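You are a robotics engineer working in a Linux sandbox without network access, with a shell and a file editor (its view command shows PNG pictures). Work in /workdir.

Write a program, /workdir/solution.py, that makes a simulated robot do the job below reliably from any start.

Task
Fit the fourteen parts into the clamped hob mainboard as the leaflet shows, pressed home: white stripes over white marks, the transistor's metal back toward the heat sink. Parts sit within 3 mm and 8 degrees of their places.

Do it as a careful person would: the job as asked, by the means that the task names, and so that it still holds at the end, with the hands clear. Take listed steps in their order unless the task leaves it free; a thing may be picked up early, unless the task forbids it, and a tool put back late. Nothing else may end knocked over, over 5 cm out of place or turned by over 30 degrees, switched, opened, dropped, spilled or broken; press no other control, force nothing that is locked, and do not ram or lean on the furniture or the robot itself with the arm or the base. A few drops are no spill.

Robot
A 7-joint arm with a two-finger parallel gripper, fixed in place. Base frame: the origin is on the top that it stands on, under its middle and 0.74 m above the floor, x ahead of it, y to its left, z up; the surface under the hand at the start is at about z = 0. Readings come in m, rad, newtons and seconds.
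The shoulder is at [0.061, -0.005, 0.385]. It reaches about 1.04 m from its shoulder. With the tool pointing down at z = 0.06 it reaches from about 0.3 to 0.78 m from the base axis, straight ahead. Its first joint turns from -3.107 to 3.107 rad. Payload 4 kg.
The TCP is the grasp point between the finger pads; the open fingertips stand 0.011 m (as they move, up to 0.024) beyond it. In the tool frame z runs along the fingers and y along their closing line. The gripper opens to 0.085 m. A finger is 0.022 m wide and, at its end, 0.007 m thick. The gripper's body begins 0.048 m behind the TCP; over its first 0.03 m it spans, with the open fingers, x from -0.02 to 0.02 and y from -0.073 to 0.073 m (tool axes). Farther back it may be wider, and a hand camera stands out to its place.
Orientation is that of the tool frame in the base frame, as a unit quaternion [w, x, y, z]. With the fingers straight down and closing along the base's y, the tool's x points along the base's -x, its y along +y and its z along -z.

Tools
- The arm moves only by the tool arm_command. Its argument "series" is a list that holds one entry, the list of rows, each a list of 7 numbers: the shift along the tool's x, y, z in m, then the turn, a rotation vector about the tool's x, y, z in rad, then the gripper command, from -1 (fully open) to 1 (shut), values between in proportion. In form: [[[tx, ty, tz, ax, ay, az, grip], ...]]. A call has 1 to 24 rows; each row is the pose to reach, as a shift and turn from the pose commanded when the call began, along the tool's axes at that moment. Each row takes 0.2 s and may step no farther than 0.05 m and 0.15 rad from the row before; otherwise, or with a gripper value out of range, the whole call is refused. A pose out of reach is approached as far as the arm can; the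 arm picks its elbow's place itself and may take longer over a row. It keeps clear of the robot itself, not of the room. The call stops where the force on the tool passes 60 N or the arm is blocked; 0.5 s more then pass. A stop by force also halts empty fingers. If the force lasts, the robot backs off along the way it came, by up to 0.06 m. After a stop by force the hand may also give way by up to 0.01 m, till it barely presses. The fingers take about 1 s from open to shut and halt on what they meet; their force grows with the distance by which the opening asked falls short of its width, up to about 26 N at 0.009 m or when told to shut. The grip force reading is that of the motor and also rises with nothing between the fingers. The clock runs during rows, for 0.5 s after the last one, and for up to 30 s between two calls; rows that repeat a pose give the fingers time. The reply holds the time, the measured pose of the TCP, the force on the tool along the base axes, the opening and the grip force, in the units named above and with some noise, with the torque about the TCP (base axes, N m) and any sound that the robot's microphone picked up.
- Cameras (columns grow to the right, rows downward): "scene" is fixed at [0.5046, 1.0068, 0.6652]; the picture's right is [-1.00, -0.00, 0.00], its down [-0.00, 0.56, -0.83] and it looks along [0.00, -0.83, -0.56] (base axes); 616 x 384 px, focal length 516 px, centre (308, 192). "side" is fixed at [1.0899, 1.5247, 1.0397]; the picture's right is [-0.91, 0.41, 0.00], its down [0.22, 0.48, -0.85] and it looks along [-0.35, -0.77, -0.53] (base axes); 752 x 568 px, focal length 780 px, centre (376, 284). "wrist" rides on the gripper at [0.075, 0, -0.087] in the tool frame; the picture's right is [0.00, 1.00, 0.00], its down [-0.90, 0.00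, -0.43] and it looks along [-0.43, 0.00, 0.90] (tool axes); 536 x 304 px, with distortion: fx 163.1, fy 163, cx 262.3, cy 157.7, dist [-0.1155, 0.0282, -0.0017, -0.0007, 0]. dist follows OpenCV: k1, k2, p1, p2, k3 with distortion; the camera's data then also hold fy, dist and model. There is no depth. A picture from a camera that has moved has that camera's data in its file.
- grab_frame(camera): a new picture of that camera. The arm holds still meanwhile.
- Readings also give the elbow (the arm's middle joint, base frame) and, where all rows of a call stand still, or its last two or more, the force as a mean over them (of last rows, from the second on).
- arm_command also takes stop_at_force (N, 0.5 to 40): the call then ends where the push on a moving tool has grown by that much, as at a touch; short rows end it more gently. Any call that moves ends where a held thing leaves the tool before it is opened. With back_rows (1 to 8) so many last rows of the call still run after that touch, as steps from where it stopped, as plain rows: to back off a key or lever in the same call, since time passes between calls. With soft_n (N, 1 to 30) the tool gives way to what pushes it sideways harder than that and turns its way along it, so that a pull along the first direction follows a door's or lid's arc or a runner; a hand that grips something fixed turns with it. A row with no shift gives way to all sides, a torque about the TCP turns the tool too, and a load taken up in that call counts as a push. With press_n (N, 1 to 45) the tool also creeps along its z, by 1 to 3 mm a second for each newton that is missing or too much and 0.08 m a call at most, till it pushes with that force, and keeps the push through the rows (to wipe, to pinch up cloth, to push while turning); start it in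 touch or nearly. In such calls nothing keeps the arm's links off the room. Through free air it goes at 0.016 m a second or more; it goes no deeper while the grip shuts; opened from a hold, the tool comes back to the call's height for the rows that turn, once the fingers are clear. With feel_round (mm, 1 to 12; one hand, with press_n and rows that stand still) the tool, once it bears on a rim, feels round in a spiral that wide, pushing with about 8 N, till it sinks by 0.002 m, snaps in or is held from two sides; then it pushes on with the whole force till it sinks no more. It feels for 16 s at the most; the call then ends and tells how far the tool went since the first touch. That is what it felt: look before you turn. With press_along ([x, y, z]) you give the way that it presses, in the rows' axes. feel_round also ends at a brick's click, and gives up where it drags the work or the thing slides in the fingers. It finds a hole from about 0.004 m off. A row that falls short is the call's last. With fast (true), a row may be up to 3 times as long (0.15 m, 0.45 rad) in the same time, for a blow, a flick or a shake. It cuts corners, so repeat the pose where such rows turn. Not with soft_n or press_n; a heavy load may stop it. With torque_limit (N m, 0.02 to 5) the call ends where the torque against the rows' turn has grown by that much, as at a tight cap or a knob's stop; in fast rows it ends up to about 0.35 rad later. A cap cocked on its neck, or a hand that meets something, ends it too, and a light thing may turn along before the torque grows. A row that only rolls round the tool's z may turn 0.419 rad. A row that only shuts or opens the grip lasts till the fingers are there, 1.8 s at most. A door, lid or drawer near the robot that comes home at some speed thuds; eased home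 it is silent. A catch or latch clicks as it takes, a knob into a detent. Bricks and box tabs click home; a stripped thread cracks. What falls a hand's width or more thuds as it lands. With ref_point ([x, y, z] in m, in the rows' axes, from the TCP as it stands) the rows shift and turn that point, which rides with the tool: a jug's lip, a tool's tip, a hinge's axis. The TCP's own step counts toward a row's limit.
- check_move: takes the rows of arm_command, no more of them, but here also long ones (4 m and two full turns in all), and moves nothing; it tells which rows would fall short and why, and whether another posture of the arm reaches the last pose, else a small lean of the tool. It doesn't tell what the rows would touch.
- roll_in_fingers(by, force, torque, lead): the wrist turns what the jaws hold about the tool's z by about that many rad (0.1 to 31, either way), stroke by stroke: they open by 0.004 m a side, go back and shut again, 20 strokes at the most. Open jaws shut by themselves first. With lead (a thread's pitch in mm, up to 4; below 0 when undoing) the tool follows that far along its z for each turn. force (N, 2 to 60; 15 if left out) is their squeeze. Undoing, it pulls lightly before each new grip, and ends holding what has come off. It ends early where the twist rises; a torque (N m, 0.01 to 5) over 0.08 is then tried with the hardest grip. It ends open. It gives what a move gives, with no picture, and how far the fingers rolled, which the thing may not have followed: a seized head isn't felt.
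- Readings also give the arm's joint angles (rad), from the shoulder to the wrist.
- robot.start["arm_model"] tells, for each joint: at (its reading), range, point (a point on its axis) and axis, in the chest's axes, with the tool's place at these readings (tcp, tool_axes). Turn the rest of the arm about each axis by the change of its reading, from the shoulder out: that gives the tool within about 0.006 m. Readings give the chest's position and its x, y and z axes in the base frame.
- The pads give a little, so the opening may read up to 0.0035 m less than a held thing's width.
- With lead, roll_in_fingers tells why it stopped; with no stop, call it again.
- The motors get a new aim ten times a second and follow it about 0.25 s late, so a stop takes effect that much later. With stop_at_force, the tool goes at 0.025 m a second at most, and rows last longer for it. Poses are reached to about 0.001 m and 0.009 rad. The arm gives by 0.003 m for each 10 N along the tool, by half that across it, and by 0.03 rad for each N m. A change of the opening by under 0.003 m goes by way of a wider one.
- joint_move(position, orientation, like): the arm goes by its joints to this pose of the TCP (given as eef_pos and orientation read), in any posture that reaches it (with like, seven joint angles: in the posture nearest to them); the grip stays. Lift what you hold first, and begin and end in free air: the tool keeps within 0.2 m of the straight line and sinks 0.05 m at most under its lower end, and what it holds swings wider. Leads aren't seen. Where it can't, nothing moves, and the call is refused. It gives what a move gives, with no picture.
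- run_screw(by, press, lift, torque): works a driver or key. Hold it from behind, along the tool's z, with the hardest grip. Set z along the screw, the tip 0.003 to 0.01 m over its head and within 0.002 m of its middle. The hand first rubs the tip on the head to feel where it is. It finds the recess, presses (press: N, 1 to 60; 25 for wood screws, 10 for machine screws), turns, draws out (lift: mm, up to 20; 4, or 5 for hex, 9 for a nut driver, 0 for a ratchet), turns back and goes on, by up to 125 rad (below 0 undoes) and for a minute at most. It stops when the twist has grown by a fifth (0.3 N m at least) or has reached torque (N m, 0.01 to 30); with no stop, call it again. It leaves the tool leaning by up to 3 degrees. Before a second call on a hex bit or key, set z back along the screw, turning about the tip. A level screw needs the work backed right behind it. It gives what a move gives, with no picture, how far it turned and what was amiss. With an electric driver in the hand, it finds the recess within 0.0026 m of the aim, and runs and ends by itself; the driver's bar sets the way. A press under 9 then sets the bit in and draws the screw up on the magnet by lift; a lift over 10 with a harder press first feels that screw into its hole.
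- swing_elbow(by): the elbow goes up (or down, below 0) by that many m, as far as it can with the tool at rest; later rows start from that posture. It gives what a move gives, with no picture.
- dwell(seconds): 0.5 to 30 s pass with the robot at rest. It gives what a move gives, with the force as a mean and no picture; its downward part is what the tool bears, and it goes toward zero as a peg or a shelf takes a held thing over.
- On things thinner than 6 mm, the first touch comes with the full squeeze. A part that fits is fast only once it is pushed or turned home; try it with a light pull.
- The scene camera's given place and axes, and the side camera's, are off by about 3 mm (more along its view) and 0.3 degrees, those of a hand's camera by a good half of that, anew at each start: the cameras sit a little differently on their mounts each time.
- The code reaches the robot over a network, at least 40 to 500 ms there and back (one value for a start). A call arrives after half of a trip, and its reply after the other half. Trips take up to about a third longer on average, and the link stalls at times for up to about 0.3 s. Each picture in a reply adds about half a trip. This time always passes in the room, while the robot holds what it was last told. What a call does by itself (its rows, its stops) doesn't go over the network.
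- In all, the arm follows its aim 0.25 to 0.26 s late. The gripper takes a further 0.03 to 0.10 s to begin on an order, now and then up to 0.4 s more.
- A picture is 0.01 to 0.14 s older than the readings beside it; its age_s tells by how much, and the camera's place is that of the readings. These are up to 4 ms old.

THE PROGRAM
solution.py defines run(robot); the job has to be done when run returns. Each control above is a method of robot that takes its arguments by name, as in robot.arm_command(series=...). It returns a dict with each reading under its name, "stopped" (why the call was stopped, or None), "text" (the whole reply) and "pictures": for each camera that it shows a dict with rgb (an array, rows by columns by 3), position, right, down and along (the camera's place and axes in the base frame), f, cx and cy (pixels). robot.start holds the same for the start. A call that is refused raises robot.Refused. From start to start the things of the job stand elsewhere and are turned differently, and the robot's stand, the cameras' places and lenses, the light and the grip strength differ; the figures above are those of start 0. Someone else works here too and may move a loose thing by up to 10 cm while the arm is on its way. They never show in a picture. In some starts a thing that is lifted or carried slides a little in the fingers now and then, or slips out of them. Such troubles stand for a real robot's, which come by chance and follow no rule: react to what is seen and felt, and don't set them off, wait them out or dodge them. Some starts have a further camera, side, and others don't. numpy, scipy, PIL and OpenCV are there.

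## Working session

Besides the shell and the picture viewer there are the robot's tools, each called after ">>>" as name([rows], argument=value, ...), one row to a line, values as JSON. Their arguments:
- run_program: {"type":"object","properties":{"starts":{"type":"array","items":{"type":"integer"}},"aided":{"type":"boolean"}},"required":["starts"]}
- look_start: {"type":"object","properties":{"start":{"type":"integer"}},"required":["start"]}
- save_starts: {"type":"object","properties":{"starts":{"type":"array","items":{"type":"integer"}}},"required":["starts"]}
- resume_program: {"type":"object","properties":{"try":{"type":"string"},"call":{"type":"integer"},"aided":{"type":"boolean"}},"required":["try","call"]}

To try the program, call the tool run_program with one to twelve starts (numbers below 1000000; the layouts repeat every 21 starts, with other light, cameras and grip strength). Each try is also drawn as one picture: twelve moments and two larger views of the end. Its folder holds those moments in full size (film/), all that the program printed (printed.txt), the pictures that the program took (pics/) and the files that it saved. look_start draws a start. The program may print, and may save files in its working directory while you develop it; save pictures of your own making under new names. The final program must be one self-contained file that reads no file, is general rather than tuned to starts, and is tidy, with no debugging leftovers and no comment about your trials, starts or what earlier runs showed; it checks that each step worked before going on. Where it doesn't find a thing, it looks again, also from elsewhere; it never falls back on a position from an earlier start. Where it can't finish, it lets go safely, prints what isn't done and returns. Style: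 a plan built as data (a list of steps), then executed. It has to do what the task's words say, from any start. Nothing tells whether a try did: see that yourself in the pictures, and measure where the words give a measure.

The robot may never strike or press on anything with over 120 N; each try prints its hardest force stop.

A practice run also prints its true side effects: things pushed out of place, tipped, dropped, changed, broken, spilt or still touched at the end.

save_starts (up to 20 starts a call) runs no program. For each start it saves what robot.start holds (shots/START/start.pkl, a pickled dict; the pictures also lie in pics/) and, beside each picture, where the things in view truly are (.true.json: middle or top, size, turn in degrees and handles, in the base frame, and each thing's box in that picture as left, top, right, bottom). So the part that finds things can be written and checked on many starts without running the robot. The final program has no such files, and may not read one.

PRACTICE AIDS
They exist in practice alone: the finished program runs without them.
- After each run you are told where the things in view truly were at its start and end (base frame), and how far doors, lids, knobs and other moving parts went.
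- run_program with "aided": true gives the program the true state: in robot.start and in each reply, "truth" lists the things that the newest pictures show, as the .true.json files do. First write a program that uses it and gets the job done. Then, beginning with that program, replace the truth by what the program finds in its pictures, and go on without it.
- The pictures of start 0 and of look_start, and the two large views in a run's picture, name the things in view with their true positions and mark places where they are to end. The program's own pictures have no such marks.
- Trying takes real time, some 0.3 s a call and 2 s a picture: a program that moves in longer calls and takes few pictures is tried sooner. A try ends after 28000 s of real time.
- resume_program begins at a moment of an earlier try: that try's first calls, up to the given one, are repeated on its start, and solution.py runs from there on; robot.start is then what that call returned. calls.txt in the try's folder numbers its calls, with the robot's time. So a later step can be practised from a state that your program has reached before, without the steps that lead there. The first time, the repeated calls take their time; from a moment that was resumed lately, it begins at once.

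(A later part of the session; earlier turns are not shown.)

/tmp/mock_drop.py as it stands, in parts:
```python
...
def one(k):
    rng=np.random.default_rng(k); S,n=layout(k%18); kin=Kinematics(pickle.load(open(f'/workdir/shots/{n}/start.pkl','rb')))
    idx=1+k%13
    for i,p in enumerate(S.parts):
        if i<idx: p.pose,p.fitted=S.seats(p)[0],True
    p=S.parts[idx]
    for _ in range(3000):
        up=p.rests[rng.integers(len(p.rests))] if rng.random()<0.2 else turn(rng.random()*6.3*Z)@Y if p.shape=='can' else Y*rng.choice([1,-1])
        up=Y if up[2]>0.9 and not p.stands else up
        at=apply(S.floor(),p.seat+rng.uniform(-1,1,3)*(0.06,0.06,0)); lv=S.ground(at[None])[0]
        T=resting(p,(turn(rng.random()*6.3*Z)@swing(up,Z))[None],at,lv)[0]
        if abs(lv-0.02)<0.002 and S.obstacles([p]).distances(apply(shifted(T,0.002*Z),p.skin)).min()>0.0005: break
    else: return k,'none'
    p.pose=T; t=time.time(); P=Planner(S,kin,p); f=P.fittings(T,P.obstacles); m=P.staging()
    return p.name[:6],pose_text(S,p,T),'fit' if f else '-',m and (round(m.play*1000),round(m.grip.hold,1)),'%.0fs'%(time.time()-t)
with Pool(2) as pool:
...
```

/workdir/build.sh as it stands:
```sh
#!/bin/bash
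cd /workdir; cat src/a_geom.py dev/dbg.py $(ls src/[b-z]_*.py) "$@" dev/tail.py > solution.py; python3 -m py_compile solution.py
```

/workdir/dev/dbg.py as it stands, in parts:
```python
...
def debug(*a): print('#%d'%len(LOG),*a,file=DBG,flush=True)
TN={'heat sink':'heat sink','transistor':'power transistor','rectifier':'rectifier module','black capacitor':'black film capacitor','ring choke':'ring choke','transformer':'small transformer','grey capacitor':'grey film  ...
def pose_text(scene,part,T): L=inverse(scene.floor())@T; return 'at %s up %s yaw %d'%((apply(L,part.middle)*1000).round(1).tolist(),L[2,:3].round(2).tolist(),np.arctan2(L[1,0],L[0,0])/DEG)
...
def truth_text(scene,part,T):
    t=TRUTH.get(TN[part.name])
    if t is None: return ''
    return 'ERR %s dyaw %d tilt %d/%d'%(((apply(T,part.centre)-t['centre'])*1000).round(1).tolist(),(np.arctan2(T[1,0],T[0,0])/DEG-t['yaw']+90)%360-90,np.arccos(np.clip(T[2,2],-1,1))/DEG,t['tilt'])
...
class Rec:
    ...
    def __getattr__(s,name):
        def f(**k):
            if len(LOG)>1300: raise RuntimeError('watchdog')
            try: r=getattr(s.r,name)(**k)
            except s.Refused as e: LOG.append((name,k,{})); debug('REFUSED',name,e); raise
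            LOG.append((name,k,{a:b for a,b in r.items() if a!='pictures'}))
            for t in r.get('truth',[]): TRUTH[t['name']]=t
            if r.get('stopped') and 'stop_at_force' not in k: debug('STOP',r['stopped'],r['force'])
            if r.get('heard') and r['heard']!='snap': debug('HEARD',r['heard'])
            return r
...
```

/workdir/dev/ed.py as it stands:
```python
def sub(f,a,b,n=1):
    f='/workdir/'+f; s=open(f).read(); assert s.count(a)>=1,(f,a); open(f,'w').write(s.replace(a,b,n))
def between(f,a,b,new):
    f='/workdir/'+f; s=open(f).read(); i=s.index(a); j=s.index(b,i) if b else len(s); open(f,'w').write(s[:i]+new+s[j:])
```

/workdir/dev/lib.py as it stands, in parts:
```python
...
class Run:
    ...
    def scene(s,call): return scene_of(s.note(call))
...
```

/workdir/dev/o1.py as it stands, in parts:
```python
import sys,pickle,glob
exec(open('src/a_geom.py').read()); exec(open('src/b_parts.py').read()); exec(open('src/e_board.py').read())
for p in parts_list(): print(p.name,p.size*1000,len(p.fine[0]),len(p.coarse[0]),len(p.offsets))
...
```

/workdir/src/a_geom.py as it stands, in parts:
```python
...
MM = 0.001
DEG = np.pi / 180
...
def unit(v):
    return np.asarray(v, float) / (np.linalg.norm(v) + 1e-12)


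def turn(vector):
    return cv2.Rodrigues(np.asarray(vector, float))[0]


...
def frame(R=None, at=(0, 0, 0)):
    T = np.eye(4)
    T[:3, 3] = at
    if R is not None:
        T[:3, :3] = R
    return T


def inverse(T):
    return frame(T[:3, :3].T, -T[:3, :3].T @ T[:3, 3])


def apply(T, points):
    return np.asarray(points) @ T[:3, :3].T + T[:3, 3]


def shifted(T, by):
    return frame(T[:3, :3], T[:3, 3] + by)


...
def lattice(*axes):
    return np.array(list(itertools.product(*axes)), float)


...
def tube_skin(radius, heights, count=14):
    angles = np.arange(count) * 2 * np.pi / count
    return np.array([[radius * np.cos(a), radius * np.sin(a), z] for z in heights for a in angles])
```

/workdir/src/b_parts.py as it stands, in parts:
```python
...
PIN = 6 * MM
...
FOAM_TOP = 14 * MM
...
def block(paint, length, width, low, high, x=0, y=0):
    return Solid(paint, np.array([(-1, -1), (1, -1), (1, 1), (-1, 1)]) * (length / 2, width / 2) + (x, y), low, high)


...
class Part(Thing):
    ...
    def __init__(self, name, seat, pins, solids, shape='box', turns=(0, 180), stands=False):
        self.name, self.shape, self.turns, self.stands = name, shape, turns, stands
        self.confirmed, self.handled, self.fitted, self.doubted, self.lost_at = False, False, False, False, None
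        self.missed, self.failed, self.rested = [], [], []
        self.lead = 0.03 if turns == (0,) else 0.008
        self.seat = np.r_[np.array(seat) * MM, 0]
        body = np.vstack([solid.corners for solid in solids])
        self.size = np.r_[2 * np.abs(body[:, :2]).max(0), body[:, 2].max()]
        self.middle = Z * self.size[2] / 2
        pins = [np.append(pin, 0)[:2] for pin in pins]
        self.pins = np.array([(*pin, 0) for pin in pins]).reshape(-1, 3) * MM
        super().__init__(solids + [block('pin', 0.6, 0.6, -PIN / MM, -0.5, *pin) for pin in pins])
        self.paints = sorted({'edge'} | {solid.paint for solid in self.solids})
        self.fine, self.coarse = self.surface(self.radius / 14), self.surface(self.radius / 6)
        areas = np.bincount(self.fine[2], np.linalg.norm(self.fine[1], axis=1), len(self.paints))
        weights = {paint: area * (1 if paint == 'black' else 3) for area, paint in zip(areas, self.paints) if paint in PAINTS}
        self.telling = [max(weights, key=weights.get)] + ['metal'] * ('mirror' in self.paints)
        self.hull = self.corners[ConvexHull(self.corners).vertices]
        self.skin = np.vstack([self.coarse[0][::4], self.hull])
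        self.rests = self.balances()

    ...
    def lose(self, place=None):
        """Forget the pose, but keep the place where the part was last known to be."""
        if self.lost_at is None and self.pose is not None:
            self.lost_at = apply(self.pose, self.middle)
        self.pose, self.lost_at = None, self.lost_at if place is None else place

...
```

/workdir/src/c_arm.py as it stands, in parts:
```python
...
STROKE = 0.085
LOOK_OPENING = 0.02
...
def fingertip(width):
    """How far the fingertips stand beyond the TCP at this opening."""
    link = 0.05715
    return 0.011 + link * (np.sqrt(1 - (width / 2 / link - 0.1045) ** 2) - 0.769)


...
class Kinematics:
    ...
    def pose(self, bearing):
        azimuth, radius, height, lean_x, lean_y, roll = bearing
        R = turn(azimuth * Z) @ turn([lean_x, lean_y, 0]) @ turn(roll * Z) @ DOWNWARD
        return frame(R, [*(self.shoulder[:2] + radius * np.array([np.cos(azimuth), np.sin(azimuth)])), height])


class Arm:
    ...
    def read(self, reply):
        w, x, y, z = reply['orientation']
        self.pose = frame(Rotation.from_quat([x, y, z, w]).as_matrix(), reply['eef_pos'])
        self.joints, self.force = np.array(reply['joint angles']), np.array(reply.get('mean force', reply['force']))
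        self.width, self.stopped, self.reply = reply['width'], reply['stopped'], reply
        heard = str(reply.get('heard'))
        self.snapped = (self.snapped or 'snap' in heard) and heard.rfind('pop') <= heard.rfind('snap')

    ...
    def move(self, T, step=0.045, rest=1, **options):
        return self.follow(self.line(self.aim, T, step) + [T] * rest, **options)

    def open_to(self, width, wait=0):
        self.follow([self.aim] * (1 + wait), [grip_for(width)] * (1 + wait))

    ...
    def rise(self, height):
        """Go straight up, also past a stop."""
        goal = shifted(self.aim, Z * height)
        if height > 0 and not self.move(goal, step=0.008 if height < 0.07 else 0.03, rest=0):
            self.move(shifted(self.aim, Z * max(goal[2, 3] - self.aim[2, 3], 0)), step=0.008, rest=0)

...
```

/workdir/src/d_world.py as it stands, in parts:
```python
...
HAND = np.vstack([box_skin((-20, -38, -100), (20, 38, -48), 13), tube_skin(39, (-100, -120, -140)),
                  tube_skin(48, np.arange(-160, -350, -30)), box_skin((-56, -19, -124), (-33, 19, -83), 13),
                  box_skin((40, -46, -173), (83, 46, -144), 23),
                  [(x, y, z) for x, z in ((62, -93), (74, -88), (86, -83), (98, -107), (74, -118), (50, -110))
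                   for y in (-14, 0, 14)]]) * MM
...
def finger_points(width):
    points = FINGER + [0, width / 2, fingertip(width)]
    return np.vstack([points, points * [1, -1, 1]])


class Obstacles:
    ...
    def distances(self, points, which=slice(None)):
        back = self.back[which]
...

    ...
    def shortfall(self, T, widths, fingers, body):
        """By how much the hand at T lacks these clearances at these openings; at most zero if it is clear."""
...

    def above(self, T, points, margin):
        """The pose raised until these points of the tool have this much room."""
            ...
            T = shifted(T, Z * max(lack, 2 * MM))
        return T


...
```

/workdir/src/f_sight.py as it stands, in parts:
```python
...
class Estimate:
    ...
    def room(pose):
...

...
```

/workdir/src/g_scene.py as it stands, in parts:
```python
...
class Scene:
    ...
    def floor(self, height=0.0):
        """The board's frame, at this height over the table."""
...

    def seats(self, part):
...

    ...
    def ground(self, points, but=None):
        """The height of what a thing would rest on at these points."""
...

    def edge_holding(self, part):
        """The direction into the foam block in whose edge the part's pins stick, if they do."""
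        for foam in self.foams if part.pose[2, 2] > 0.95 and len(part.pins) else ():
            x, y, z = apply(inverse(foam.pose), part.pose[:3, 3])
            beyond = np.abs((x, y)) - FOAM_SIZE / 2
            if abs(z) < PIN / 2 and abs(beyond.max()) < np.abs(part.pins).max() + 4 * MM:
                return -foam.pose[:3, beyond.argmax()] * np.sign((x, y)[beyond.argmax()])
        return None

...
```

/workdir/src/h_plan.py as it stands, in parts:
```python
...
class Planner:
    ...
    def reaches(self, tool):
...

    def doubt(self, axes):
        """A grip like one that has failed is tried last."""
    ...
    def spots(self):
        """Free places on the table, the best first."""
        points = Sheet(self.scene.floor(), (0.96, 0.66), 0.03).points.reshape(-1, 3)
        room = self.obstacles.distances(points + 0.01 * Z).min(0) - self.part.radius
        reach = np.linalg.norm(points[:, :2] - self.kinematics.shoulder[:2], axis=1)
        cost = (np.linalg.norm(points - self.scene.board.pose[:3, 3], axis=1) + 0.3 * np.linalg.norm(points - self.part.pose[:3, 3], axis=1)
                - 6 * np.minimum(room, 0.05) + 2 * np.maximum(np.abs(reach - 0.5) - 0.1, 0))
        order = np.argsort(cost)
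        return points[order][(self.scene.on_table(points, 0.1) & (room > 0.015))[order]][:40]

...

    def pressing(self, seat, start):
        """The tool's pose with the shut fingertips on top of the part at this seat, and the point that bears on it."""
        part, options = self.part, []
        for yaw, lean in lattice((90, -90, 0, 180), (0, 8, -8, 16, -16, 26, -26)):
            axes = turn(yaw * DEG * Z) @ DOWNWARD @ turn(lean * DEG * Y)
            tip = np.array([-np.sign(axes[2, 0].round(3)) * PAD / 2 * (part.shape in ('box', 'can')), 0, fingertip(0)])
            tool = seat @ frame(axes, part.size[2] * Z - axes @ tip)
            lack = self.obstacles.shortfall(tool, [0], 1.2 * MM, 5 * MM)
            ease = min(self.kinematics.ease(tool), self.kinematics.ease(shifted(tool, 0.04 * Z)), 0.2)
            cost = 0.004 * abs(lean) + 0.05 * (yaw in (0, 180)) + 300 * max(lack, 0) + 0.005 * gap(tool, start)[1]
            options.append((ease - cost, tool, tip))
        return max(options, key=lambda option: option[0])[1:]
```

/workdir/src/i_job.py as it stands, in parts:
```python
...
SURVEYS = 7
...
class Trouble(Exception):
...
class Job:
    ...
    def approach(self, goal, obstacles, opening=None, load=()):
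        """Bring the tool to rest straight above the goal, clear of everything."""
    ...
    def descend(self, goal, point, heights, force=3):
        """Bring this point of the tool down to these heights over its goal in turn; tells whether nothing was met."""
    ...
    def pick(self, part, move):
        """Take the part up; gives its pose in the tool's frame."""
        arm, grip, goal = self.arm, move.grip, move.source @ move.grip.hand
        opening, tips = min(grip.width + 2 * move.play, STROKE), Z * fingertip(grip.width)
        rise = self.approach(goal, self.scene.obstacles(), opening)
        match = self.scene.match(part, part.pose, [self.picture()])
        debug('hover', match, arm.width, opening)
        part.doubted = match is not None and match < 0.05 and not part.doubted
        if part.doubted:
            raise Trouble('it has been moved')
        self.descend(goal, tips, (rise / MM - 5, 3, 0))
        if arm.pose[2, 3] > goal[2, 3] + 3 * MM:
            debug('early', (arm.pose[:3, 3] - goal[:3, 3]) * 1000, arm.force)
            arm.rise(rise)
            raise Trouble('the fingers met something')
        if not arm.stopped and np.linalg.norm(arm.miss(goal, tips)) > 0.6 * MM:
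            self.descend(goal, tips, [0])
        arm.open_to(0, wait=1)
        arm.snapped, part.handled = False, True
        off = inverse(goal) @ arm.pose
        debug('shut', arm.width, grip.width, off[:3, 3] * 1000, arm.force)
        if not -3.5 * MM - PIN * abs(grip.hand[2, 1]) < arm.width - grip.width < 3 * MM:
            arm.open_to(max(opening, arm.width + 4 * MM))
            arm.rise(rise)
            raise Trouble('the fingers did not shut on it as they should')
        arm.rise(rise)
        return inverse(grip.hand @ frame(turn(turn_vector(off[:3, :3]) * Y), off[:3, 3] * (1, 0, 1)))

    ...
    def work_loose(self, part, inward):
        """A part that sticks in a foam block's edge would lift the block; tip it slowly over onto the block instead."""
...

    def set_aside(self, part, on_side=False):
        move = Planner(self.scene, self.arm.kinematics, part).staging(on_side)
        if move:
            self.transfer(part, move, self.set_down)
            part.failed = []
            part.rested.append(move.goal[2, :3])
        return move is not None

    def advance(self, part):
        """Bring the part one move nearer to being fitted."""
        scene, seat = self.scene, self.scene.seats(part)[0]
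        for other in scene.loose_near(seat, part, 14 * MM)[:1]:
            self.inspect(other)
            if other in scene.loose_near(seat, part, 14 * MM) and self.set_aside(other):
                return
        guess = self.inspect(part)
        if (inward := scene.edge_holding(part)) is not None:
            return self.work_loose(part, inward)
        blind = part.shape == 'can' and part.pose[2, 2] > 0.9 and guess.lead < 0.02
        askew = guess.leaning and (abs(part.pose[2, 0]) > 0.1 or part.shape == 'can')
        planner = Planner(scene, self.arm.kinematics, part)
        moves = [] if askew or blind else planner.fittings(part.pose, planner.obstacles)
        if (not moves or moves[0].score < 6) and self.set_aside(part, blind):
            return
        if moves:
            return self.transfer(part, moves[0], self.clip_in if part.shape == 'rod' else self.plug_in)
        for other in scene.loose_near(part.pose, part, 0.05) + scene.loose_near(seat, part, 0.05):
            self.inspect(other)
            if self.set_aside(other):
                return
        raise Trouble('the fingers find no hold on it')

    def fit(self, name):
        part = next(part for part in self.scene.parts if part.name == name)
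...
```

```bash
cd /workdir && cat > /tmp/e4.py <<'EOF'
exec(open('/workdir/dev/ed.py').read())
J='src/i_job.py'; S='src/g_scene.py'; F='src/f_sight.py'; B='src/b_parts.py'; H='src/h_plan.py'
sub(H,"    def pressing(self, seat, start):",'''    def pushing(self):
        """A tool pose beside the part, and a shift by which the shut fingertips push it from there toward more room."""
        part, obstacles, options = self.part, self.obstacles, []
        middle, skin = apply(part.pose, part.middle), apply(part.pose, part.skin)
        ring = np.vstack([tube_skin(part.radius + room, [skin[:, 2].min() + 5 * MM]) for room in (0, 0.006, 0.012)]) + middle * (1, 1, 0)
        hand = np.vstack([HAND, finger_points(0)])
        for way, reach in itertools.product(tube_skin(1, [0], 16) @ self.scene.board.pose[:3, :3].T, (0.012, 0.025, 0.04, 0.06)):
            path = np.linspace(0 * way, reach * way, 7)
            squeeze = [-obstacles.distances(skin + shift + MM * Z).min(initial=1) for shift in path]
            gain = (obstacles.distances(ring + path[-1]).min(0) > 0).mean() - 2 * reach - 60 * max(max(squeeze) - max(squeeze[0], 0), 0)
            for quarter in range(4):
                R = turn(quarter * 90 * DEG * Z) @ np.stack([way, np.cross(way, Z), -Z], 1)
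                behind = middle + way * (((skin - middle) @ way).min() - (14, 17)[quarter % 2] * MM)
                options.append((gain - self.doubt(part.pose[:3, :3].T @ R), frame(R, (*behind[:2], skin[:, 2].min() + fingertip(0))), path))
        for _, start, path in sorted(options, key=lambda option: -option[0]):
            start = obstacles.above(start, np.vstack([hand + shift for shift in path @ start[:3, :3]]), MM)
            if start[2, 3] - fingertip(0) < skin[:, 2].max() - 3 * MM and self.reaches(start) and self.reaches(shifted(start, path[-1])):
                return start, path[-1] + 5 * MM * unit(path[-1])
        return None

    def pressing(self, seat, start):''')
sub(J,"    def set_aside(self, part, on_side=False):",'''    def nudge(self, part):
        """Push a part that is hemmed in gently toward more room."""
        arm, push = self.arm, Planner(self.scene, self.arm.kinematics, part).pushing()
        if push is None:
            raise Trouble('the fingers find no hold on it')
        start, shift = push
        debug('nudge', part.name, pose_text(self.scene, part, part.pose), shift @ self.scene.board.pose[:3, :3] * 1000, start[2, 3] - fingertip(0))
        part.failed.append(part.pose[:3, :3].T @ start[:3, :3])
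        part.fumbles, rise = 0, self.approach(start, self.scene.obstacles(), 0)
        self.descend(start, Z * fingertip(0), (rise / MM, 3, 0))
        origin = arm.pose[:3, 3]
        arm.move(shifted(arm.aim, shift), step=4 * MM, stop_at_force=6)
        part.pose = shifted(part.pose, 0.85 * (arm.pose[:3, 3] - origin) * (1, 1, 0))
        debug('nudged', (arm.pose[:3, 3] - origin) * 1000, arm.force)
        arm.move(shifted(arm.aim, -3 * MM * unit(shift)), rest=0)
        arm.rise(rise + 0.01)

    def set_aside(self, part, on_side=False):''')
sub(J,"        raise Trouble('the fingers find no hold on it')\n\n    def fit","        self.nudge(part)\n\n    def fit")
sub(J,"            return self.work_loose(part, inward)\n","            return self.work_loose(part, inward)\n        if part.fumbles > 1 and not scene.in_foam(part):\n            return self.nudge(part)\n")
sub(J,"        self.descend(goal, tips, (rise / MM - 5, 3, 0))\n","        part.fumbles += 1\n        self.descend(goal, tips, (rise / MM - 5, 3, 0))\n")
sub(J,"        arm.rise(rise)\n        return inverse(grip.hand","        arm.rise(rise)\n        part.fumbles *= arm.width < 1.5 * MM\n        return inverse(grip.hand")
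sub(B,"        self.missed, self.failed, self.rested = [], [], []","        self.missed, self.failed, self.rested, self.fumbles = [], [], [], 0")
sub(S,"    def edge_holding(self, part):",'''    def in_foam(self, part):
        """Tells whether the part stands with its pins in a foam block."""
        return part.pose[2, 2] > 0.9 and np.allclose((part.pose[2, 3], self.ground(part.pose[:3, 3])), FOAM_TOP, atol=PIN / 2)

    def edge_holding(self, part):''')
sub(H,'''        cost = (np.linalg.norm(points - self.scene.board.pose[:3, 3], axis=1) + 0.3''','''        cost = (np.linalg.norm(points - self.scene.seats(self.part)[0][:3, 3], axis=1) + 0.3''')
EOF
python3 /tmp/e4.py; sed -i 's/m=P.staging()/m=P.staging() if sys.argv[2]=="s" else None; t=time.time(); q=P.pushing()/; s/m and (round(m.play\*1000),round(m.grip.hold,1)),/m and (round(m.play*1000),round(m.grip.hold,1)),q and ((q[1]@S.board.pose[:3,:3]*1000).round().tolist(),round((q[0][2,3]-fingertip(0))*1000,1)),/' /tmp/mock_drop.py; timeout 570 python3 /tmp/mock_drop.py 104 n > /tmp/md.txt; grep "fuse\|None None" /tmp/md.txt; head -13 /tmp/md.txt
```

```text
relay at [-2.6, -41.5, 28.0] up [0.0, -1.0, 0.0] yaw 179 - None None 16s
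fuse at [-30.3, -10.5, 23.2] up [0.0, 1.0, 0.0] yaw -156 fit None None 41s
fuse at [-84.7, -62.5, 23.2] up [0.0, 1.0, 0.0] yaw 107 fit None ([16.0, 7.0, 0.0], 22.0) 1s
buzzer at [119.0, -45.5, 26.3] up [-0.98, 0.2, 0.0] yaw -20 fit None None 13s
blue c at [46.1, -55.8, 27.7] up [1.0, 0.09, 0.0] yaw -158 - None None 37s
fuse at [-29.8, 11.6, 23.2] up [0.0, -1.0, 0.0] yaw -179 - None ([-7.0, 16.0, 0.0], 22.0) 20s
blue c at [62.4, -25.8, 27.5] up [-1.0, -0.0, 0.0] yaw 104 - None None 30s
transf at [49.6, -9.6, 29.5] up [0.0, 1.0, 0.0] yaw 164 - None None 10s
contro at [-46.6, -17.0, 22.0] up [0.0, -1.0, 0.0] yaw 1 fit None None 25s
fuse at [-80.3, -18.7, 23.2] up [0.0, 1.0, 0.0] yaw 131 - None ([17.0, 0.0, 0.0], 22.0) 9s
purple at [52.3, -70.1, 24.6] up [0.8, -0.6, 0.0] yaw 16 - None None 18s
contro at [-25.8, -27.8, 22.8] up [0.0, 1.0, 0.0] yaw -51 fit None None 17s
fuse at [-61.5, -16.9, 23.1] up [0.0, -1.0, 0.0] yaw -179 - None None 39s
contro at [-57.4, -12.5, 22.8] up [0.0, 1.0, 0.0] yaw 7 - None None 19s
fuse at [-60.8, -21.7, 23.1] up [0.0, 1.0, 0.0] yaw 9 - None ([-65.0, 0.0, 0.0], 22.0) 1s
rectif at [14.8, -32.7, 22.5] up [0.0, -1.0, 0.0] yaw -134 - None None 7s
fuse at [-121.3, -44.3, 21.6] up [0.0, 1.0, 0.0] yaw -111 fit None ([0.0, 17.0, 0.0], 20.5) 3s
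buzzer at [115.6, -19.3, 26.5] up [0.96, -0.28, 0.0] yaw -107 - None None 18s
contro at [-17.0, -59.2, 22.8] up [0.0, 1.0, 0.0] yaw -176 - None None 10s
fuse at [-126.2, -26.9, 21.6] up [0.0, 1.0, 0.0] yaw -125 fit None ([7.0, -16.0, 0.0], 20.5) 2s
transi at [-68.2, 9.0, 22.5] up [0.0, -1.0, 0.0] yaw 129 fit None ([-30.0, 0.0, 0.0], 22.0) 4s
rectif at [-1.4, -0.6, 22.5] up [0.0, -1.0, 0.0] yaw -131 - None ([21.0, 21.0, 0.0], 22.0) 2s
black  at [26.6, 15.0, 34.0] up [0.0, 0.0, -1.0] yaw -157 - None ([17.0, 0.0, 0.0], 22.0) 0s
ring c at [34.4, 70.5, 26.5] up [0.0, 1.0, 0.0] yaw -122 - None ([16.0, 7.0, 0.0], 22.5) 1s
transf at [112.7, 58.1, 28.0] up [0.0, -1.0, 0.0] yaw 169 - None ([0.0, 17.0, 0.0], 22.5) 3s
grey c at [21.8, -25.7, 29.5] up [0.0, 1.0, 0.0] yaw -86 fit None ([17.0, -0.0, 0.0], 22.0) 1s
contro at [-26.9, -1.2, 40.0] up [-1.0, 0.0, 0.0] yaw 132 fit None ([-21.0, -21.0, 0.0], 34.8) 1s
relay at [-2.6, -41.5, 28.0] up [0.0, -1.0, 0.0] yaw 179 - None None 16s
yellow at [-21.5, -24.4, 26.5] up [0.0, 1.0, 0.0] yaw -170 - None ([7.0, 16.0, 0.0], 22.0) 6s
fuse at [-30.3, -10.5, 23.2] up [0.0, 1.0, 0.0] yaw -156 fit None None 41s
buzzer at [66.9, -29.3, 28.0] up [-0.9, -0.44, 0.0] yaw -43 - None ([-16.0, 7.0, 0.0], 22.0) 3s
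purple at [45.5, -45.7, 30.6] up [0.0, 0.0, -1.0] yaw 161 - None ([17.0, 0.0, 0.0], 22.0) 1s
blue c at [26.0, -47.6, 27.4] up [-0.56, 0.83, 0.0] yaw -171 - None ([7.0, 16.0, 0.0], 22.0) 16s
```

```bash
cd /workdir && cat > /tmp/e5.py <<'EOF'
exec(open('/workdir/dev/ed.py').read())
H='src/h_plan.py'
between(H,"    def pushing(self):","    def pressing(",'''    def pushing(self):
        """A tool pose beside the part, and a shift by which the shut fingertips push it from there toward more room."""
        part, obstacles, options = self.part, self.obstacles, []
        middle, skin, tips = apply(part.pose, part.middle), apply(part.pose, part.skin), finger_points(0)
        low, high, tips = skin[:, 2].min(), skin[:, 2].max(), tips[tips[:, 2] > fingertip(0) - 0.02]
        ring = np.vstack([tube_skin(part.radius + room, [low + 5 * MM]) for room in (0, 0.006, 0.012)]) + middle * (1, 1, 0)
        for way, reach in itertools.product(tube_skin(1, [0], 16) @ self.scene.board.pose[:3, :3].T, (0.012, 0.025, 0.04, 0.06)):
            path = np.linspace(0 * way, reach * way, 7)
            squeeze = [-obstacles.distances(skin + shift + MM * Z).min() for shift in path]
            gain = (obstacles.distances(ring + path[-1]).min(0) > 0).mean() - reach - 60 * max(max(squeeze) - max(squeeze[0], 0), 0)
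            for quarter, lean in lattice(range(4), (0, 18, -18)):
                R = turn(quarter * 90 * DEG * Z) @ np.stack([way, np.cross(way, Z), -Z], 1) @ turn(lean * DEG * Y)
                behind = ((skin - middle) @ way).min() - (tips @ R.T @ way).max() - 3 * MM
                tip = R @ (fingertip(0) * Z)
                at = np.r_[(middle + behind * way - tip + way * (tip @ way))[:2], -(tips @ R[2]).min()]
                options.append((gain - 0.005 * abs(lean) - self.doubt(part.pose[:3, :3].T @ R), frame(R, at), path))
        for _, tool, path in sorted(options, key=lambda option: -option[0]):
            for start in (shifted(tool, height * Z) for height in np.arange(low + 1.5 * MM, high - 2.5 * MM, 3 * MM)):
                if all(obstacles.shortfall(shifted(start, shift), [0], 0.7 * MM, 4 * MM) <= 0 for shift in path[[0, 6, 3, 1, 5]]):
                    if self.reaches(start) and self.reaches(shifted(start, path[-1])):
                        return start, path[-1] + 5 * MM * unit(path[-1])
                    break
        return None

''')
EOF
python3 /tmp/e5.py;  timeout 570 python3 /tmp/mock_drop.py 104 n > /tmp/md.txt; grep "fuse\|None None" /tmp/md.txt; head -13 /tmp/md.txt
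```

```text
fuse at [-30.3, -10.5, 23.2] up [0.0, 1.0, 0.0] yaw -156 fit None None 2s
fuse at [-84.7, -62.5, 23.2] up [0.0, 1.0, 0.0] yaw 107 fit None ([16.0, 7.0, 0.0], 21.5) 1s
fuse at [-29.8, 11.6, 23.2] up [0.0, -1.0, 0.0] yaw -179 - None ([-7.0, 16.0, 0.0], 21.5) 2s
fuse at [-80.3, -18.7, 23.2] up [0.0, 1.0, 0.0] yaw 131 - None ([17.0, 0.0, 0.0], 21.5) 1s
fuse at [-61.5, -16.9, 23.1] up [0.0, -1.0, 0.0] yaw -179 - None None 2s
fuse at [-60.8, -21.7, 23.1] up [0.0, 1.0, 0.0] yaw 9 - None ([-65.0, 0.0, 0.0], 21.5) 1s
fuse at [-121.3, -44.3, 21.6] up [0.0, 1.0, 0.0] yaw -111 fit None ([0.0, 17.0, 0.0], 20.0) 1s
fuse at [-126.2, -26.9, 21.6] up [0.0, 1.0, 0.0] yaw -125 fit None ([7.0, -16.0, 0.0], 20.0) 1s
transi at [-68.2, 9.0, 22.5] up [0.0, -1.0, 0.0] yaw 129 fit None ([-30.0, 0.0, 0.0], 21.5) 1s
rectif at [-1.4, -0.6, 22.5] up [0.0, -1.0, 0.0] yaw -131 - None ([21.0, 21.0, 0.0], 21.5) 1s
black  at [26.6, 15.0, 34.0] up [0.0, 0.0, -1.0] yaw -157 - None ([17.0, 0.0, 0.0], 21.5) 0s
ring c at [34.4, 70.5, 26.5] up [0.0, 1.0, 0.0] yaw -122 - None ([16.0, 7.0, 0.0], 23.0) 1s
transf at [112.7, 58.1, 28.0] up [0.0, -1.0, 0.0] yaw 169 - None ([0.0, 30.0, 0.0], 23.0) 2s
grey c at [21.8, -25.7, 29.5] up [0.0, 1.0, 0.0] yaw -86 fit None ([17.0, -0.0, 0.0], 21.5) 1s
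contro at [-26.9, -1.2, 40.0] up [-1.0, 0.0, 0.0] yaw 132 fit None ([-21.0, -21.0, 0.0], 36.5) 1s
relay at [-2.6, -41.5, 28.0] up [0.0, -1.0, 0.0] yaw 179 - None ([17.0, -0.0, 0.0], 23.7) 3s
yellow at [-21.5, -24.4, 26.5] up [0.0, 1.0, 0.0] yaw -170 - None ([-0.0, -65.0, 0.0], 21.5) 1s
fuse at [-30.3, -10.5, 23.2] up [0.0, 1.0, 0.0] yaw -156 fit None None 2s
buzzer at [66.9, -29.3, 28.0] up [-0.9, -0.44, 0.0] yaw -43 - None ([12.0, -12.0, 0.0], 21.5) 1s
purple at [45.5, -45.7, 30.6] up [0.0, 0.0, -1.0] yaw 161 - None ([17.0, 0.0, 0.0], 21.5) 1s
blue c at [26.0, -47.6, 27.4] up [-0.56, 0.83, 0.0] yaw -171 - None ([7.0, 16.0, 0.0], 21.5) 2s
```

```bash
cd /workdir && cat > /tmp/e6.py <<'EOF'
exec(open('/workdir/dev/ed.py').read())
H='src/h_plan.py'
between(H,"            for quarter, lean in lattice(range(4), (0, 18, -18)):","        for _, tool, path in",'''            for quarter, lean, aside in lattice(range(4), (0, 16, -16, 32, -32), (0, 6, -6)):
                axes = np.stack([way, np.cross(way, Z), -Z], 1)
                R = turn(quarter * 90 * DEG * Z) @ axes @ turn(lean * DEG * Y)
                behind = ((skin - middle) @ way).min() - (tips @ R.T @ way).max() - 3 * MM
                at = middle + axes @ (behind, aside * MM - fingertip(0) * R[:, 2] @ axes[:, 1], 0)
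                cost = 0.005 * abs(lean) + 0.01 * abs(aside) + self.doubt(part.pose[:3, :3].T @ R)
                options.append((gain - cost, frame(R, (*at[:2], -(tips @ R[2]).min())), path))
''')
EOF
python3 /tmp/e6.py;  timeout 570 python3 /tmp/mock_drop.py 104 n > /tmp/md.txt; grep "fuse\|None None" /tmp/md.txt; cat > dev/x5.py <<'EOF'

import random
ATTEMPTS=9; SURVEYS=3
_carry=Job.carry
def carry(self,part,held,pose):
    if not hasattr(self,'rng'): self.rng=np.random.default_rng(int(abs(self.scene.board.pose[0,3])*1e6)); self.dropped=set()
    onboard=np.linalg.norm((pose-self.scene.board.pose)[:2,3])<0.11 and pose[2,3]>0.018
    if onboard and part.name not in self.dropped and self.scene.parts.index(part)>0:
        self.dropped.add(part.name)
        if self.rng.random()<(0.3 if self.scene.parts.index(part)<6 else 0.65):
            off=np.r_[self.rng.uniform(-1,1,2)*(0.04,0.035),0]
            goal=shifted(pose,self.scene.board.pose[:3,:3]@(off-0.25*part.seat))@inverse(held)
            self.approach(goal,self.scene.obstacles([part]),load=apply(held,part.skin))
            self.arm.rise(self.rng.uniform(0,0.015))
            self.arm.open_to(min(self.arm.width+0.014,STROKE),wait=2)
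            debug('DROPPED',part.name,TRUTH.get(TN[part.name]))
            part.lose(self.arm.pose[:3,3]); self.arm.rise(0.02); self.arm.open_to(LOOK_OPENING)
            raise Trouble('test drop')
    return _carry(self,part,held,pose)
Job.carry=carry
_search=Job.search
def search(self,part):
    try: _search(self,part)
    except Trouble:
        debug('NOTFOUND',part.name,TRUTH.get(TN[part.name]) and (apply(inverse(self.scene.floor()),TRUTH[TN[part.name]]['centre']),TRUTH[TN[part.name]]['tilt'])); raise
    debug('FOUND',part.name,pose_text(self.scene,part,part.pose),truth_text(self.scene,part,part.pose))
Job.search=search
EOF
sed -i 's/len(LOG)>1300/len(LOG)>1500/' dev/dbg.py; ./build.sh dev/x5.py; timeout 500 python3 dev/fk.py [4,3]
```

```text
fuse at [-30.3, -10.5, 23.2] up [0.0, 1.0, 0.0] yaw -156 fit None ([-12.0, 12.0, 0.0], 21.5) 3s
fuse at [-84.7, -62.5, 23.2] up [0.0, 1.0, 0.0] yaw 107 fit None ([16.0, 7.0, 0.0], 21.5) 2s
fuse at [-29.8, 11.6, 23.2] up [0.0, -1.0, 0.0] yaw -179 - None ([0.0, 17.0, 0.0], 21.5) 5s
fuse at [-80.3, -18.7, 23.2] up [0.0, 1.0, 0.0] yaw 131 - None ([17.0, 0.0, 0.0], 21.5) 2s
fuse at [-61.5, -16.9, 23.1] up [0.0, -1.0, 0.0] yaw -179 - None ([30.0, 0.0, 0.0], 21.5) 3s
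fuse at [-60.8, -21.7, 23.1] up [0.0, 1.0, 0.0] yaw 9 - None ([-65.0, 0.0, 0.0], 21.5) 1s
fuse at [-121.3, -44.3, 21.6] up [0.0, 1.0, 0.0] yaw -111 fit None ([0.0, 17.0, 0.0], 20.0) 1s
fuse at [-126.2, -26.9, 21.6] up [0.0, 1.0, 0.0] yaw -125 fit None ([7.0, -16.0, 0.0], 20.0) 1s
4 {'j': 0} ring c:sF1 buzzer:sF1L16 purple:sF1L16 blue c:sF2
3 {'j': 0} heat s:fusesF buzzer:szF1 purple:sF1 blue c:F1
```

>>> run_program(starts=[1,3,4,5,7,9,10,11,13,15,16,17], aided=true)

```text
start 1: the program ran to its end; ended at 3933 s after 1501 calls; force stops 0; side effects: pb blue is still touched; picture: runs/021_start1/film.png
truly, at the start (base frame, m): heat sink middle [0.689, -0.277, 0.019], turned -113.0 degrees; power transistor middle [0.597, -0.327, 0.022], turned 180.0 degrees; rectifier module middle [0.045, -0.224, 0.021], turned 179.0 degrees; ring choke middle [0.423, -0.259, 0.016], turned 90.0 degrees; black film capacitor middle [0.015, -0.319, 0.009], turned -71.0 degrees; control card middle [0.025, -0.273, 0.025], turned 179.0 degrees; grey film capacitor middle [0.558, -0.474, 0.01], turned 89.0 degrees; small transformer middle [0.328, -0.452, 0.014], turned 31.0 degrees; ceramic fuse middle [0.302, -0.344, 0.023], turned -111.0 degrees; yellow film capacitor middle [0.557, -0.198, 0.007], turned -16.0 degrees; white relay middle [0.075, -0.399, 0.008], turned -172.0 degrees; blue can capacitor middle [0.118, -0.386, 0.007], turned 24.0 degrees; purple can capacitor middle [0.359, -0.121, 0.006], turned -161.0 degrees; buzzer middle [0.14, -0.321, 0.01], turned 143.0 degrees; pink parts block middle [0.535, -0.327, 0.007], turned 180.0 degrees
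truly, at the end (base frame, m): heat sink middle [0.336, -0.374, 0.034], turned 0.0 degrees; power transistor middle [0.362, -0.355, 0.028], turned 180.0 degrees; rectifier module middle [0.316, -0.355, 0.027], turned 180.0 degrees; ring choke middle [0.256, -0.374, 0.035], turned 0.0 degrees; black film capacitor middle [0.2, -0.374, 0.031], turned 180.0 degrees; control card middle [0.338, -0.326, 0.031], turned 180.0 degrees; grey film capacitor middle [0.26, -0.332, 0.032], turned 0.0 degrees; small transformer middle [0.201, -0.332, 0.028], turned 180.0 degrees; ceramic fuse middle [0.294, -0.34, 0.023], turned -110.0 degrees; yellow film capacitor middle [0.314, -0.29, 0.028], turned 180.0 degrees; white relay middle [0.276, -0.29, 0.026], turned 0.0 degrees; blue can capacitor middle [0.318, -0.258, 0.084], turned -107.0 degrees; purple can capacitor middle [0.216, -0.29, 0.028], turned 180.0 degrees; buzzer middle [0.187, -0.29, 0.024], turned 180.0 degrees; pink parts block middle [0.535, -0.327, 0.007], turned 180.0 degrees; pink parts block middle [0.039, -0.223, 0.012], turned 179.0 degrees
heir holes; trying again
fuse: it is not where it seemed to be; trying again
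fuse: it is not where it seemed to be; trying again
fuse: it is not where it seemed to be; trying again
fuse: it is not where it seemed to be; trying again
fuse: the fingers did not shut on it as they should; trying again
fuse: the fingers did not shut on it as they should; trying again
fuse: the fingers did not shut on it as they should; trying again
Not done: the fuse is not fitted
purple can: test drop; trying again
purple can: the fingers did not shut on it as they should; trying again
blue can: test drop; trying again
Traceback (most recent call last):
  File "solution.py", line 2140, in run
    try: _run(Rec(robot))
         ~~~~^^^^^^^^^^^^
  File "solution.py", line 2102, in run
    action(*arguments)
    ~~~~~~^^^^^^^^^^^^
  File "solution.py", line 2081, in fit
    self.advance(part)
    ~~~~~~~~~~~~^^^^^^
  File "solution.py", line 2068, in advance
    return self.transfer(part, moves[0], self.clip_in if part.shape == 'rod' else self.plug_in)
           ~~~~~~~~~~~~~^^^^^^^^^^^^^^^^^^^^^^^^^^^^^^^^^^^^^^^^^^^^^^^^^^^^^^^^^^^^^^^^^^^^^^^
  File "solution.py", line 1997, in transfer
    finish(part, held, move)
    ~~~~~~^^^^^^^^^^^^^^^^^^
  File "solution.py", line 1968, in plug_in
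    home, rise = self.carry(part, held, seat)
                 ~~~~~~~~~~^^^^^^^^^^^^^^^^^^
  File "solution.py", line 2127, in carry
    return _carry(self,part,held,pose)
  File "solution.py", line 1865, in carry
    return goal, self.approach(goal, self.scene.obstacles([part]), load=apply(held, part.skin))
                 ~~~~~~~~~~~~~^^^^^^^^^^^^^^^^^^^^^^^^^^^^^^^^^^^^^^^^^^^^^^^^^^^^^^^^^^^^^^^^^
  File "solution.py", line 1817, in approach
    if not travel(arm, hover, obstacles, opening, load, [goal]):
           ~~~~~~^^^^^^^^^^^^^^^^^^^^^^^^^^^^^^^^^^^^^^^^^^^^^^
  File "solution.py", line 1381, in travel
    if arm.follow(rising + poses, [arm.grip] * len(rising) + [grip] * len(poses)):
       ~~~~~~~~~~^^^^^^^^^^^^^^^^^^^^^^^^^^^^^^^^^^^^^^^^^^^^^^^^^^^^^^^^^^^^^^^^
  File "solution.py", line 466, in follow
    self.read(self.robot.arm_command(series=[self.rows(batch, grips[i:i + 22])], **options))
              ~~~~~~~~~~~~~~~~~~~~~~^^^^^^^^^^^^^^^^^^^^^^^^^^^^^^^^^^^^^^^^^^^^^^^^^^^^^^^
  File "solution.py", line 114, in f
    if len(LOG)>1500: raise RuntimeError('watchdog')
                      ^^^^^^^^^^^^^^^^^^^^^^^^^^^^^^
RuntimeError: watchdog
cpu 1134 wall 6488 calls 1501

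start 3: the program ran to its end; ended at 3158 s after 1160 calls; force stops 0; side effects: none; picture: runs/021_start3/film.png
truly, at the start (base frame, m): heat sink middle [0.476, 0.311, 0.019], turned 158.0 degrees; power transistor middle [0.759, 0.297, 0.022], turned -135.0 degrees; rectifier module middle [0.3, -0.027, 0.021], turned -120.0 degrees; ring choke middle [0.443, 0.193, 0.008], turned 85.0 degrees; black film capacitor middle [0.408, -0.339, 0.009], turned 121.0 degrees; control card middle [0.333, -0.069, 0.025], turned -120.0 degrees; grey film capacitor middle [0.736, 0.136, 0.01], turned 27.0 degrees; small transformer middle [0.559, 0.267, 0.014], turned 22.0 degrees; ceramic fuse middle [0.56, 0.057, 0.023], turned -57.0 degrees; yellow film capacitor middle [0.636, 0.37, 0.007], turned 91.0 degrees; white relay middle [0.356, -0.236, 0.008], turned -111.0 degrees; blue can capacitor middle [0.492, -0.124, 0.007], turned -49.0 degrees; purple can capacitor middle [0.514, 0.227, 0.006], turned -56.0 degrees; buzzer middle [0.469, -0.064, 0.008], turned 38.0 degrees; pink parts block middle [0.716, 0.253, 0.007], turned -135.0 degrees
truly, at the end (base frame, m): heat sink middle [0.608, 0.079, 0.033], turned -135.0 degrees; power transistor middle [0.613, 0.111, 0.028], turned -135.0 degrees; rectifier module middle [0.58, 0.078, 0.027], turned -135.0 degrees; ring choke middle [0.552, 0.023, 0.035], turned 45.0 degrees; black film capacitor middle [0.512, -0.017, 0.031], turned -135.0 degrees; control card middle [0.576, 0.115, 0.031], turned -135.0 degrees; grey film capacitor middle [0.525, 0.055, 0.033], turned 45.0 degrees; small transformer middle [0.484, 0.014, 0.028], turned -135.0 degrees; ceramic fuse middle [0.542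, 0.118, 0.023], turned 45.0 degrees; yellow film capacitor middle [0.533, 0.124, 0.029], turned 45.0 degrees; white relay middle [0.506, 0.096, 0.025], turned -135.0 degrees; blue can capacitor middle [0.484, 0.074, 0.03], turned -135.0 degrees; purple can capacitor middle [0.463, 0.054, 0.028], turned -135.0 degrees; buzzer middle [0.444, 0.034, 0.024], turned -135.0 degrees; pink parts block middle [0.297, -0.031, 0.012], turned -120.0 degrees; leaflet middle [0.754, -0.069, 0.133], turned -135.0 degrees
heat sink: the fingers did not shut on it as they should; trying again
grey capacitor: test drop; trying again
control card: test drop; trying again
relay: it is not where it seemed to be; trying again
yellow capacitor: test drop; trying again
fuse: test drop; trying again
fuse: it has been moved; trying again
fuse: it is not where it seemed to be; trying again
fuse: the fingers did not shut on it as they should; trying again
fuse: it slipped out of the fingers; trying again
Not done: the fuse is not fitted
buzzer: test drop; trying again
purple can: test drop; trying again
blue can: test drop; trying again
Not fitted: ['fuse']
cpu 912 wall 5565 calls 1160

start 4: the program ran to its end; ended at 3860 s after 1501 calls; force stops 0; side effects: none; picture: runs/021_start4/film.png
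truly, at the start (base frame, m): heat sink middle [0.462, -0.403, 0.019], turned 10.0 degrees; power transistor middle [0.525, -0.275, 0.022], turned -176.0 degrees; rectifier module middle [0.001, -0.231, 0.021], turned 177.0 degrees; ring choke middle [0.286, -0.101, 0.008], turned -146.0 degrees; black film capacitor middle [0.331, -0.393, 0.009], turned 42.0 degrees; control card middle [-0.021, -0.28, 0.025], turned 177.0 degrees; grey film capacitor middle [0.423, -0.073, 0.01], turned 46.0 degrees; small transformer middle [0.354, -0.067, 0.014], turned 100.0 degrees; ceramic fuse middle [0.089, -0.358, 0.003], turned 78.0 degrees; yellow film capacitor middle [0.173, -0.381, 0.007], turned -46.0 degrees; white relay middle [0.07, -0.331, 0.008], turned 5.0 degrees; blue can capacitor middle [-0.135, -0.336, 0.007], turned -120.0 degrees; purple can capacitor middle [0.598, -0.375, 0.006], turned 143.0 degrees; buzzer middle [-0.185, -0.179, 0.01], turned 144.0 degrees; pink parts block middle [0.463, -0.28, 0.007], turned -176.0 degrees; leaflet middle [0.23, -0.538, 0.133], turned 180.0 degrees
truly, at the end (base frame, m): heat sink middle [0.286, -0.324, 0.033], turned 180.0 degrees; power transistor middle [0.312, -0.305, 0.028], turned 180.0 degrees; rectifier module middle [0.266, -0.305, 0.027], turned 180.0 degrees; ring choke middle [0.206, -0.324, 0.035], turned 180.0 degrees; black film capacitor middle [0.15, -0.324, 0.031], turned 0.0 degrees; control card middle [0.288, -0.276, 0.031], turned 180.0 degrees; grey film capacitor middle [0.21, -0.282, 0.033], turned 180.0 degrees; small transformer middle [0.152, -0.282, 0.029], turned 0.0 degrees; ceramic fuse middle [0.312, -0.24, 0.027], turned 180.0 degrees; yellow film capacitor middle [0.264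, -0.24, 0.028], turned 180.0 degrees; white relay middle [0.226, -0.24, 0.025], turned 0.0 degrees; blue can capacitor middle [-0.135, -0.336, 0.007], turned -120.0 degrees; purple can capacitor middle [0.166, -0.24, 0.03], turned 180.0 degrees; buzzer middle [0.137, -0.24, 0.025], turned 0.0 degrees; pink parts block middle [-0.004, -0.23, 0.012], turned 177.0 degrees; leaflet middle [0.23, -0.538, 0.133], turned 180.0 degrees
be; trying again
transistor: it is not where it seemed to be; trying again
ring choke: test drop; trying again
transformer: test drop; trying again
grey capacitor: test drop; trying again
grey capacitor: the pins do not find their holes; trying again
grey capacitor: the pins do not find their holes; trying again
grey capacitor: the pins do not find their holes; trying again
grey capacitor: it has been moved; trying again
grey capacitor: the pins do not find their holes; trying again
grey capacitor: the pins do not find their holes; trying again
control card: test drop; trying again
relay: the arm finds no way there; trying again
yellow capacitor: test drop; trying again
fuse: it slipped out of the fingers; trying again
buzzer: it slipped out of the fingers; trying again
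buzzer: it slipped out of the fingers; trying again
Traceback (most recent call last):
  File "solution.py", line 2140, in run
    try: _run(Rec(robot))
         ~~~~^^^^^^^^^^^^
  File "solution.py", line 2102, in run
    action(*arguments)
    ~~~~~~^^^^^^^^^^^^
  File "solution.py", line 2081, in fit
    self.advance(part)
    ~~~~~~~~~~~~^^^^^^
  File "solution.py", line 2068, in advance
    return self.transfer(part, moves[0], self.clip_in if part.shape == 'rod' else self.plug_in)
           ~~~~~~~~~~~~~^^^^^^^^^^^^^^^^^^^^^^^^^^^^^^^^^^^^^^^^^^^^^^^^^^^^^^^^^^^^^^^^^^^^^^^
  File "solution.py", line 1997, in transfer
    finish(part, held, move)
    ~~~~~~^^^^^^^^^^^^^^^^^^
  File "solution.py", line 1976, in plug_in
    self.let_go(TIGHT_PLAY, rise)
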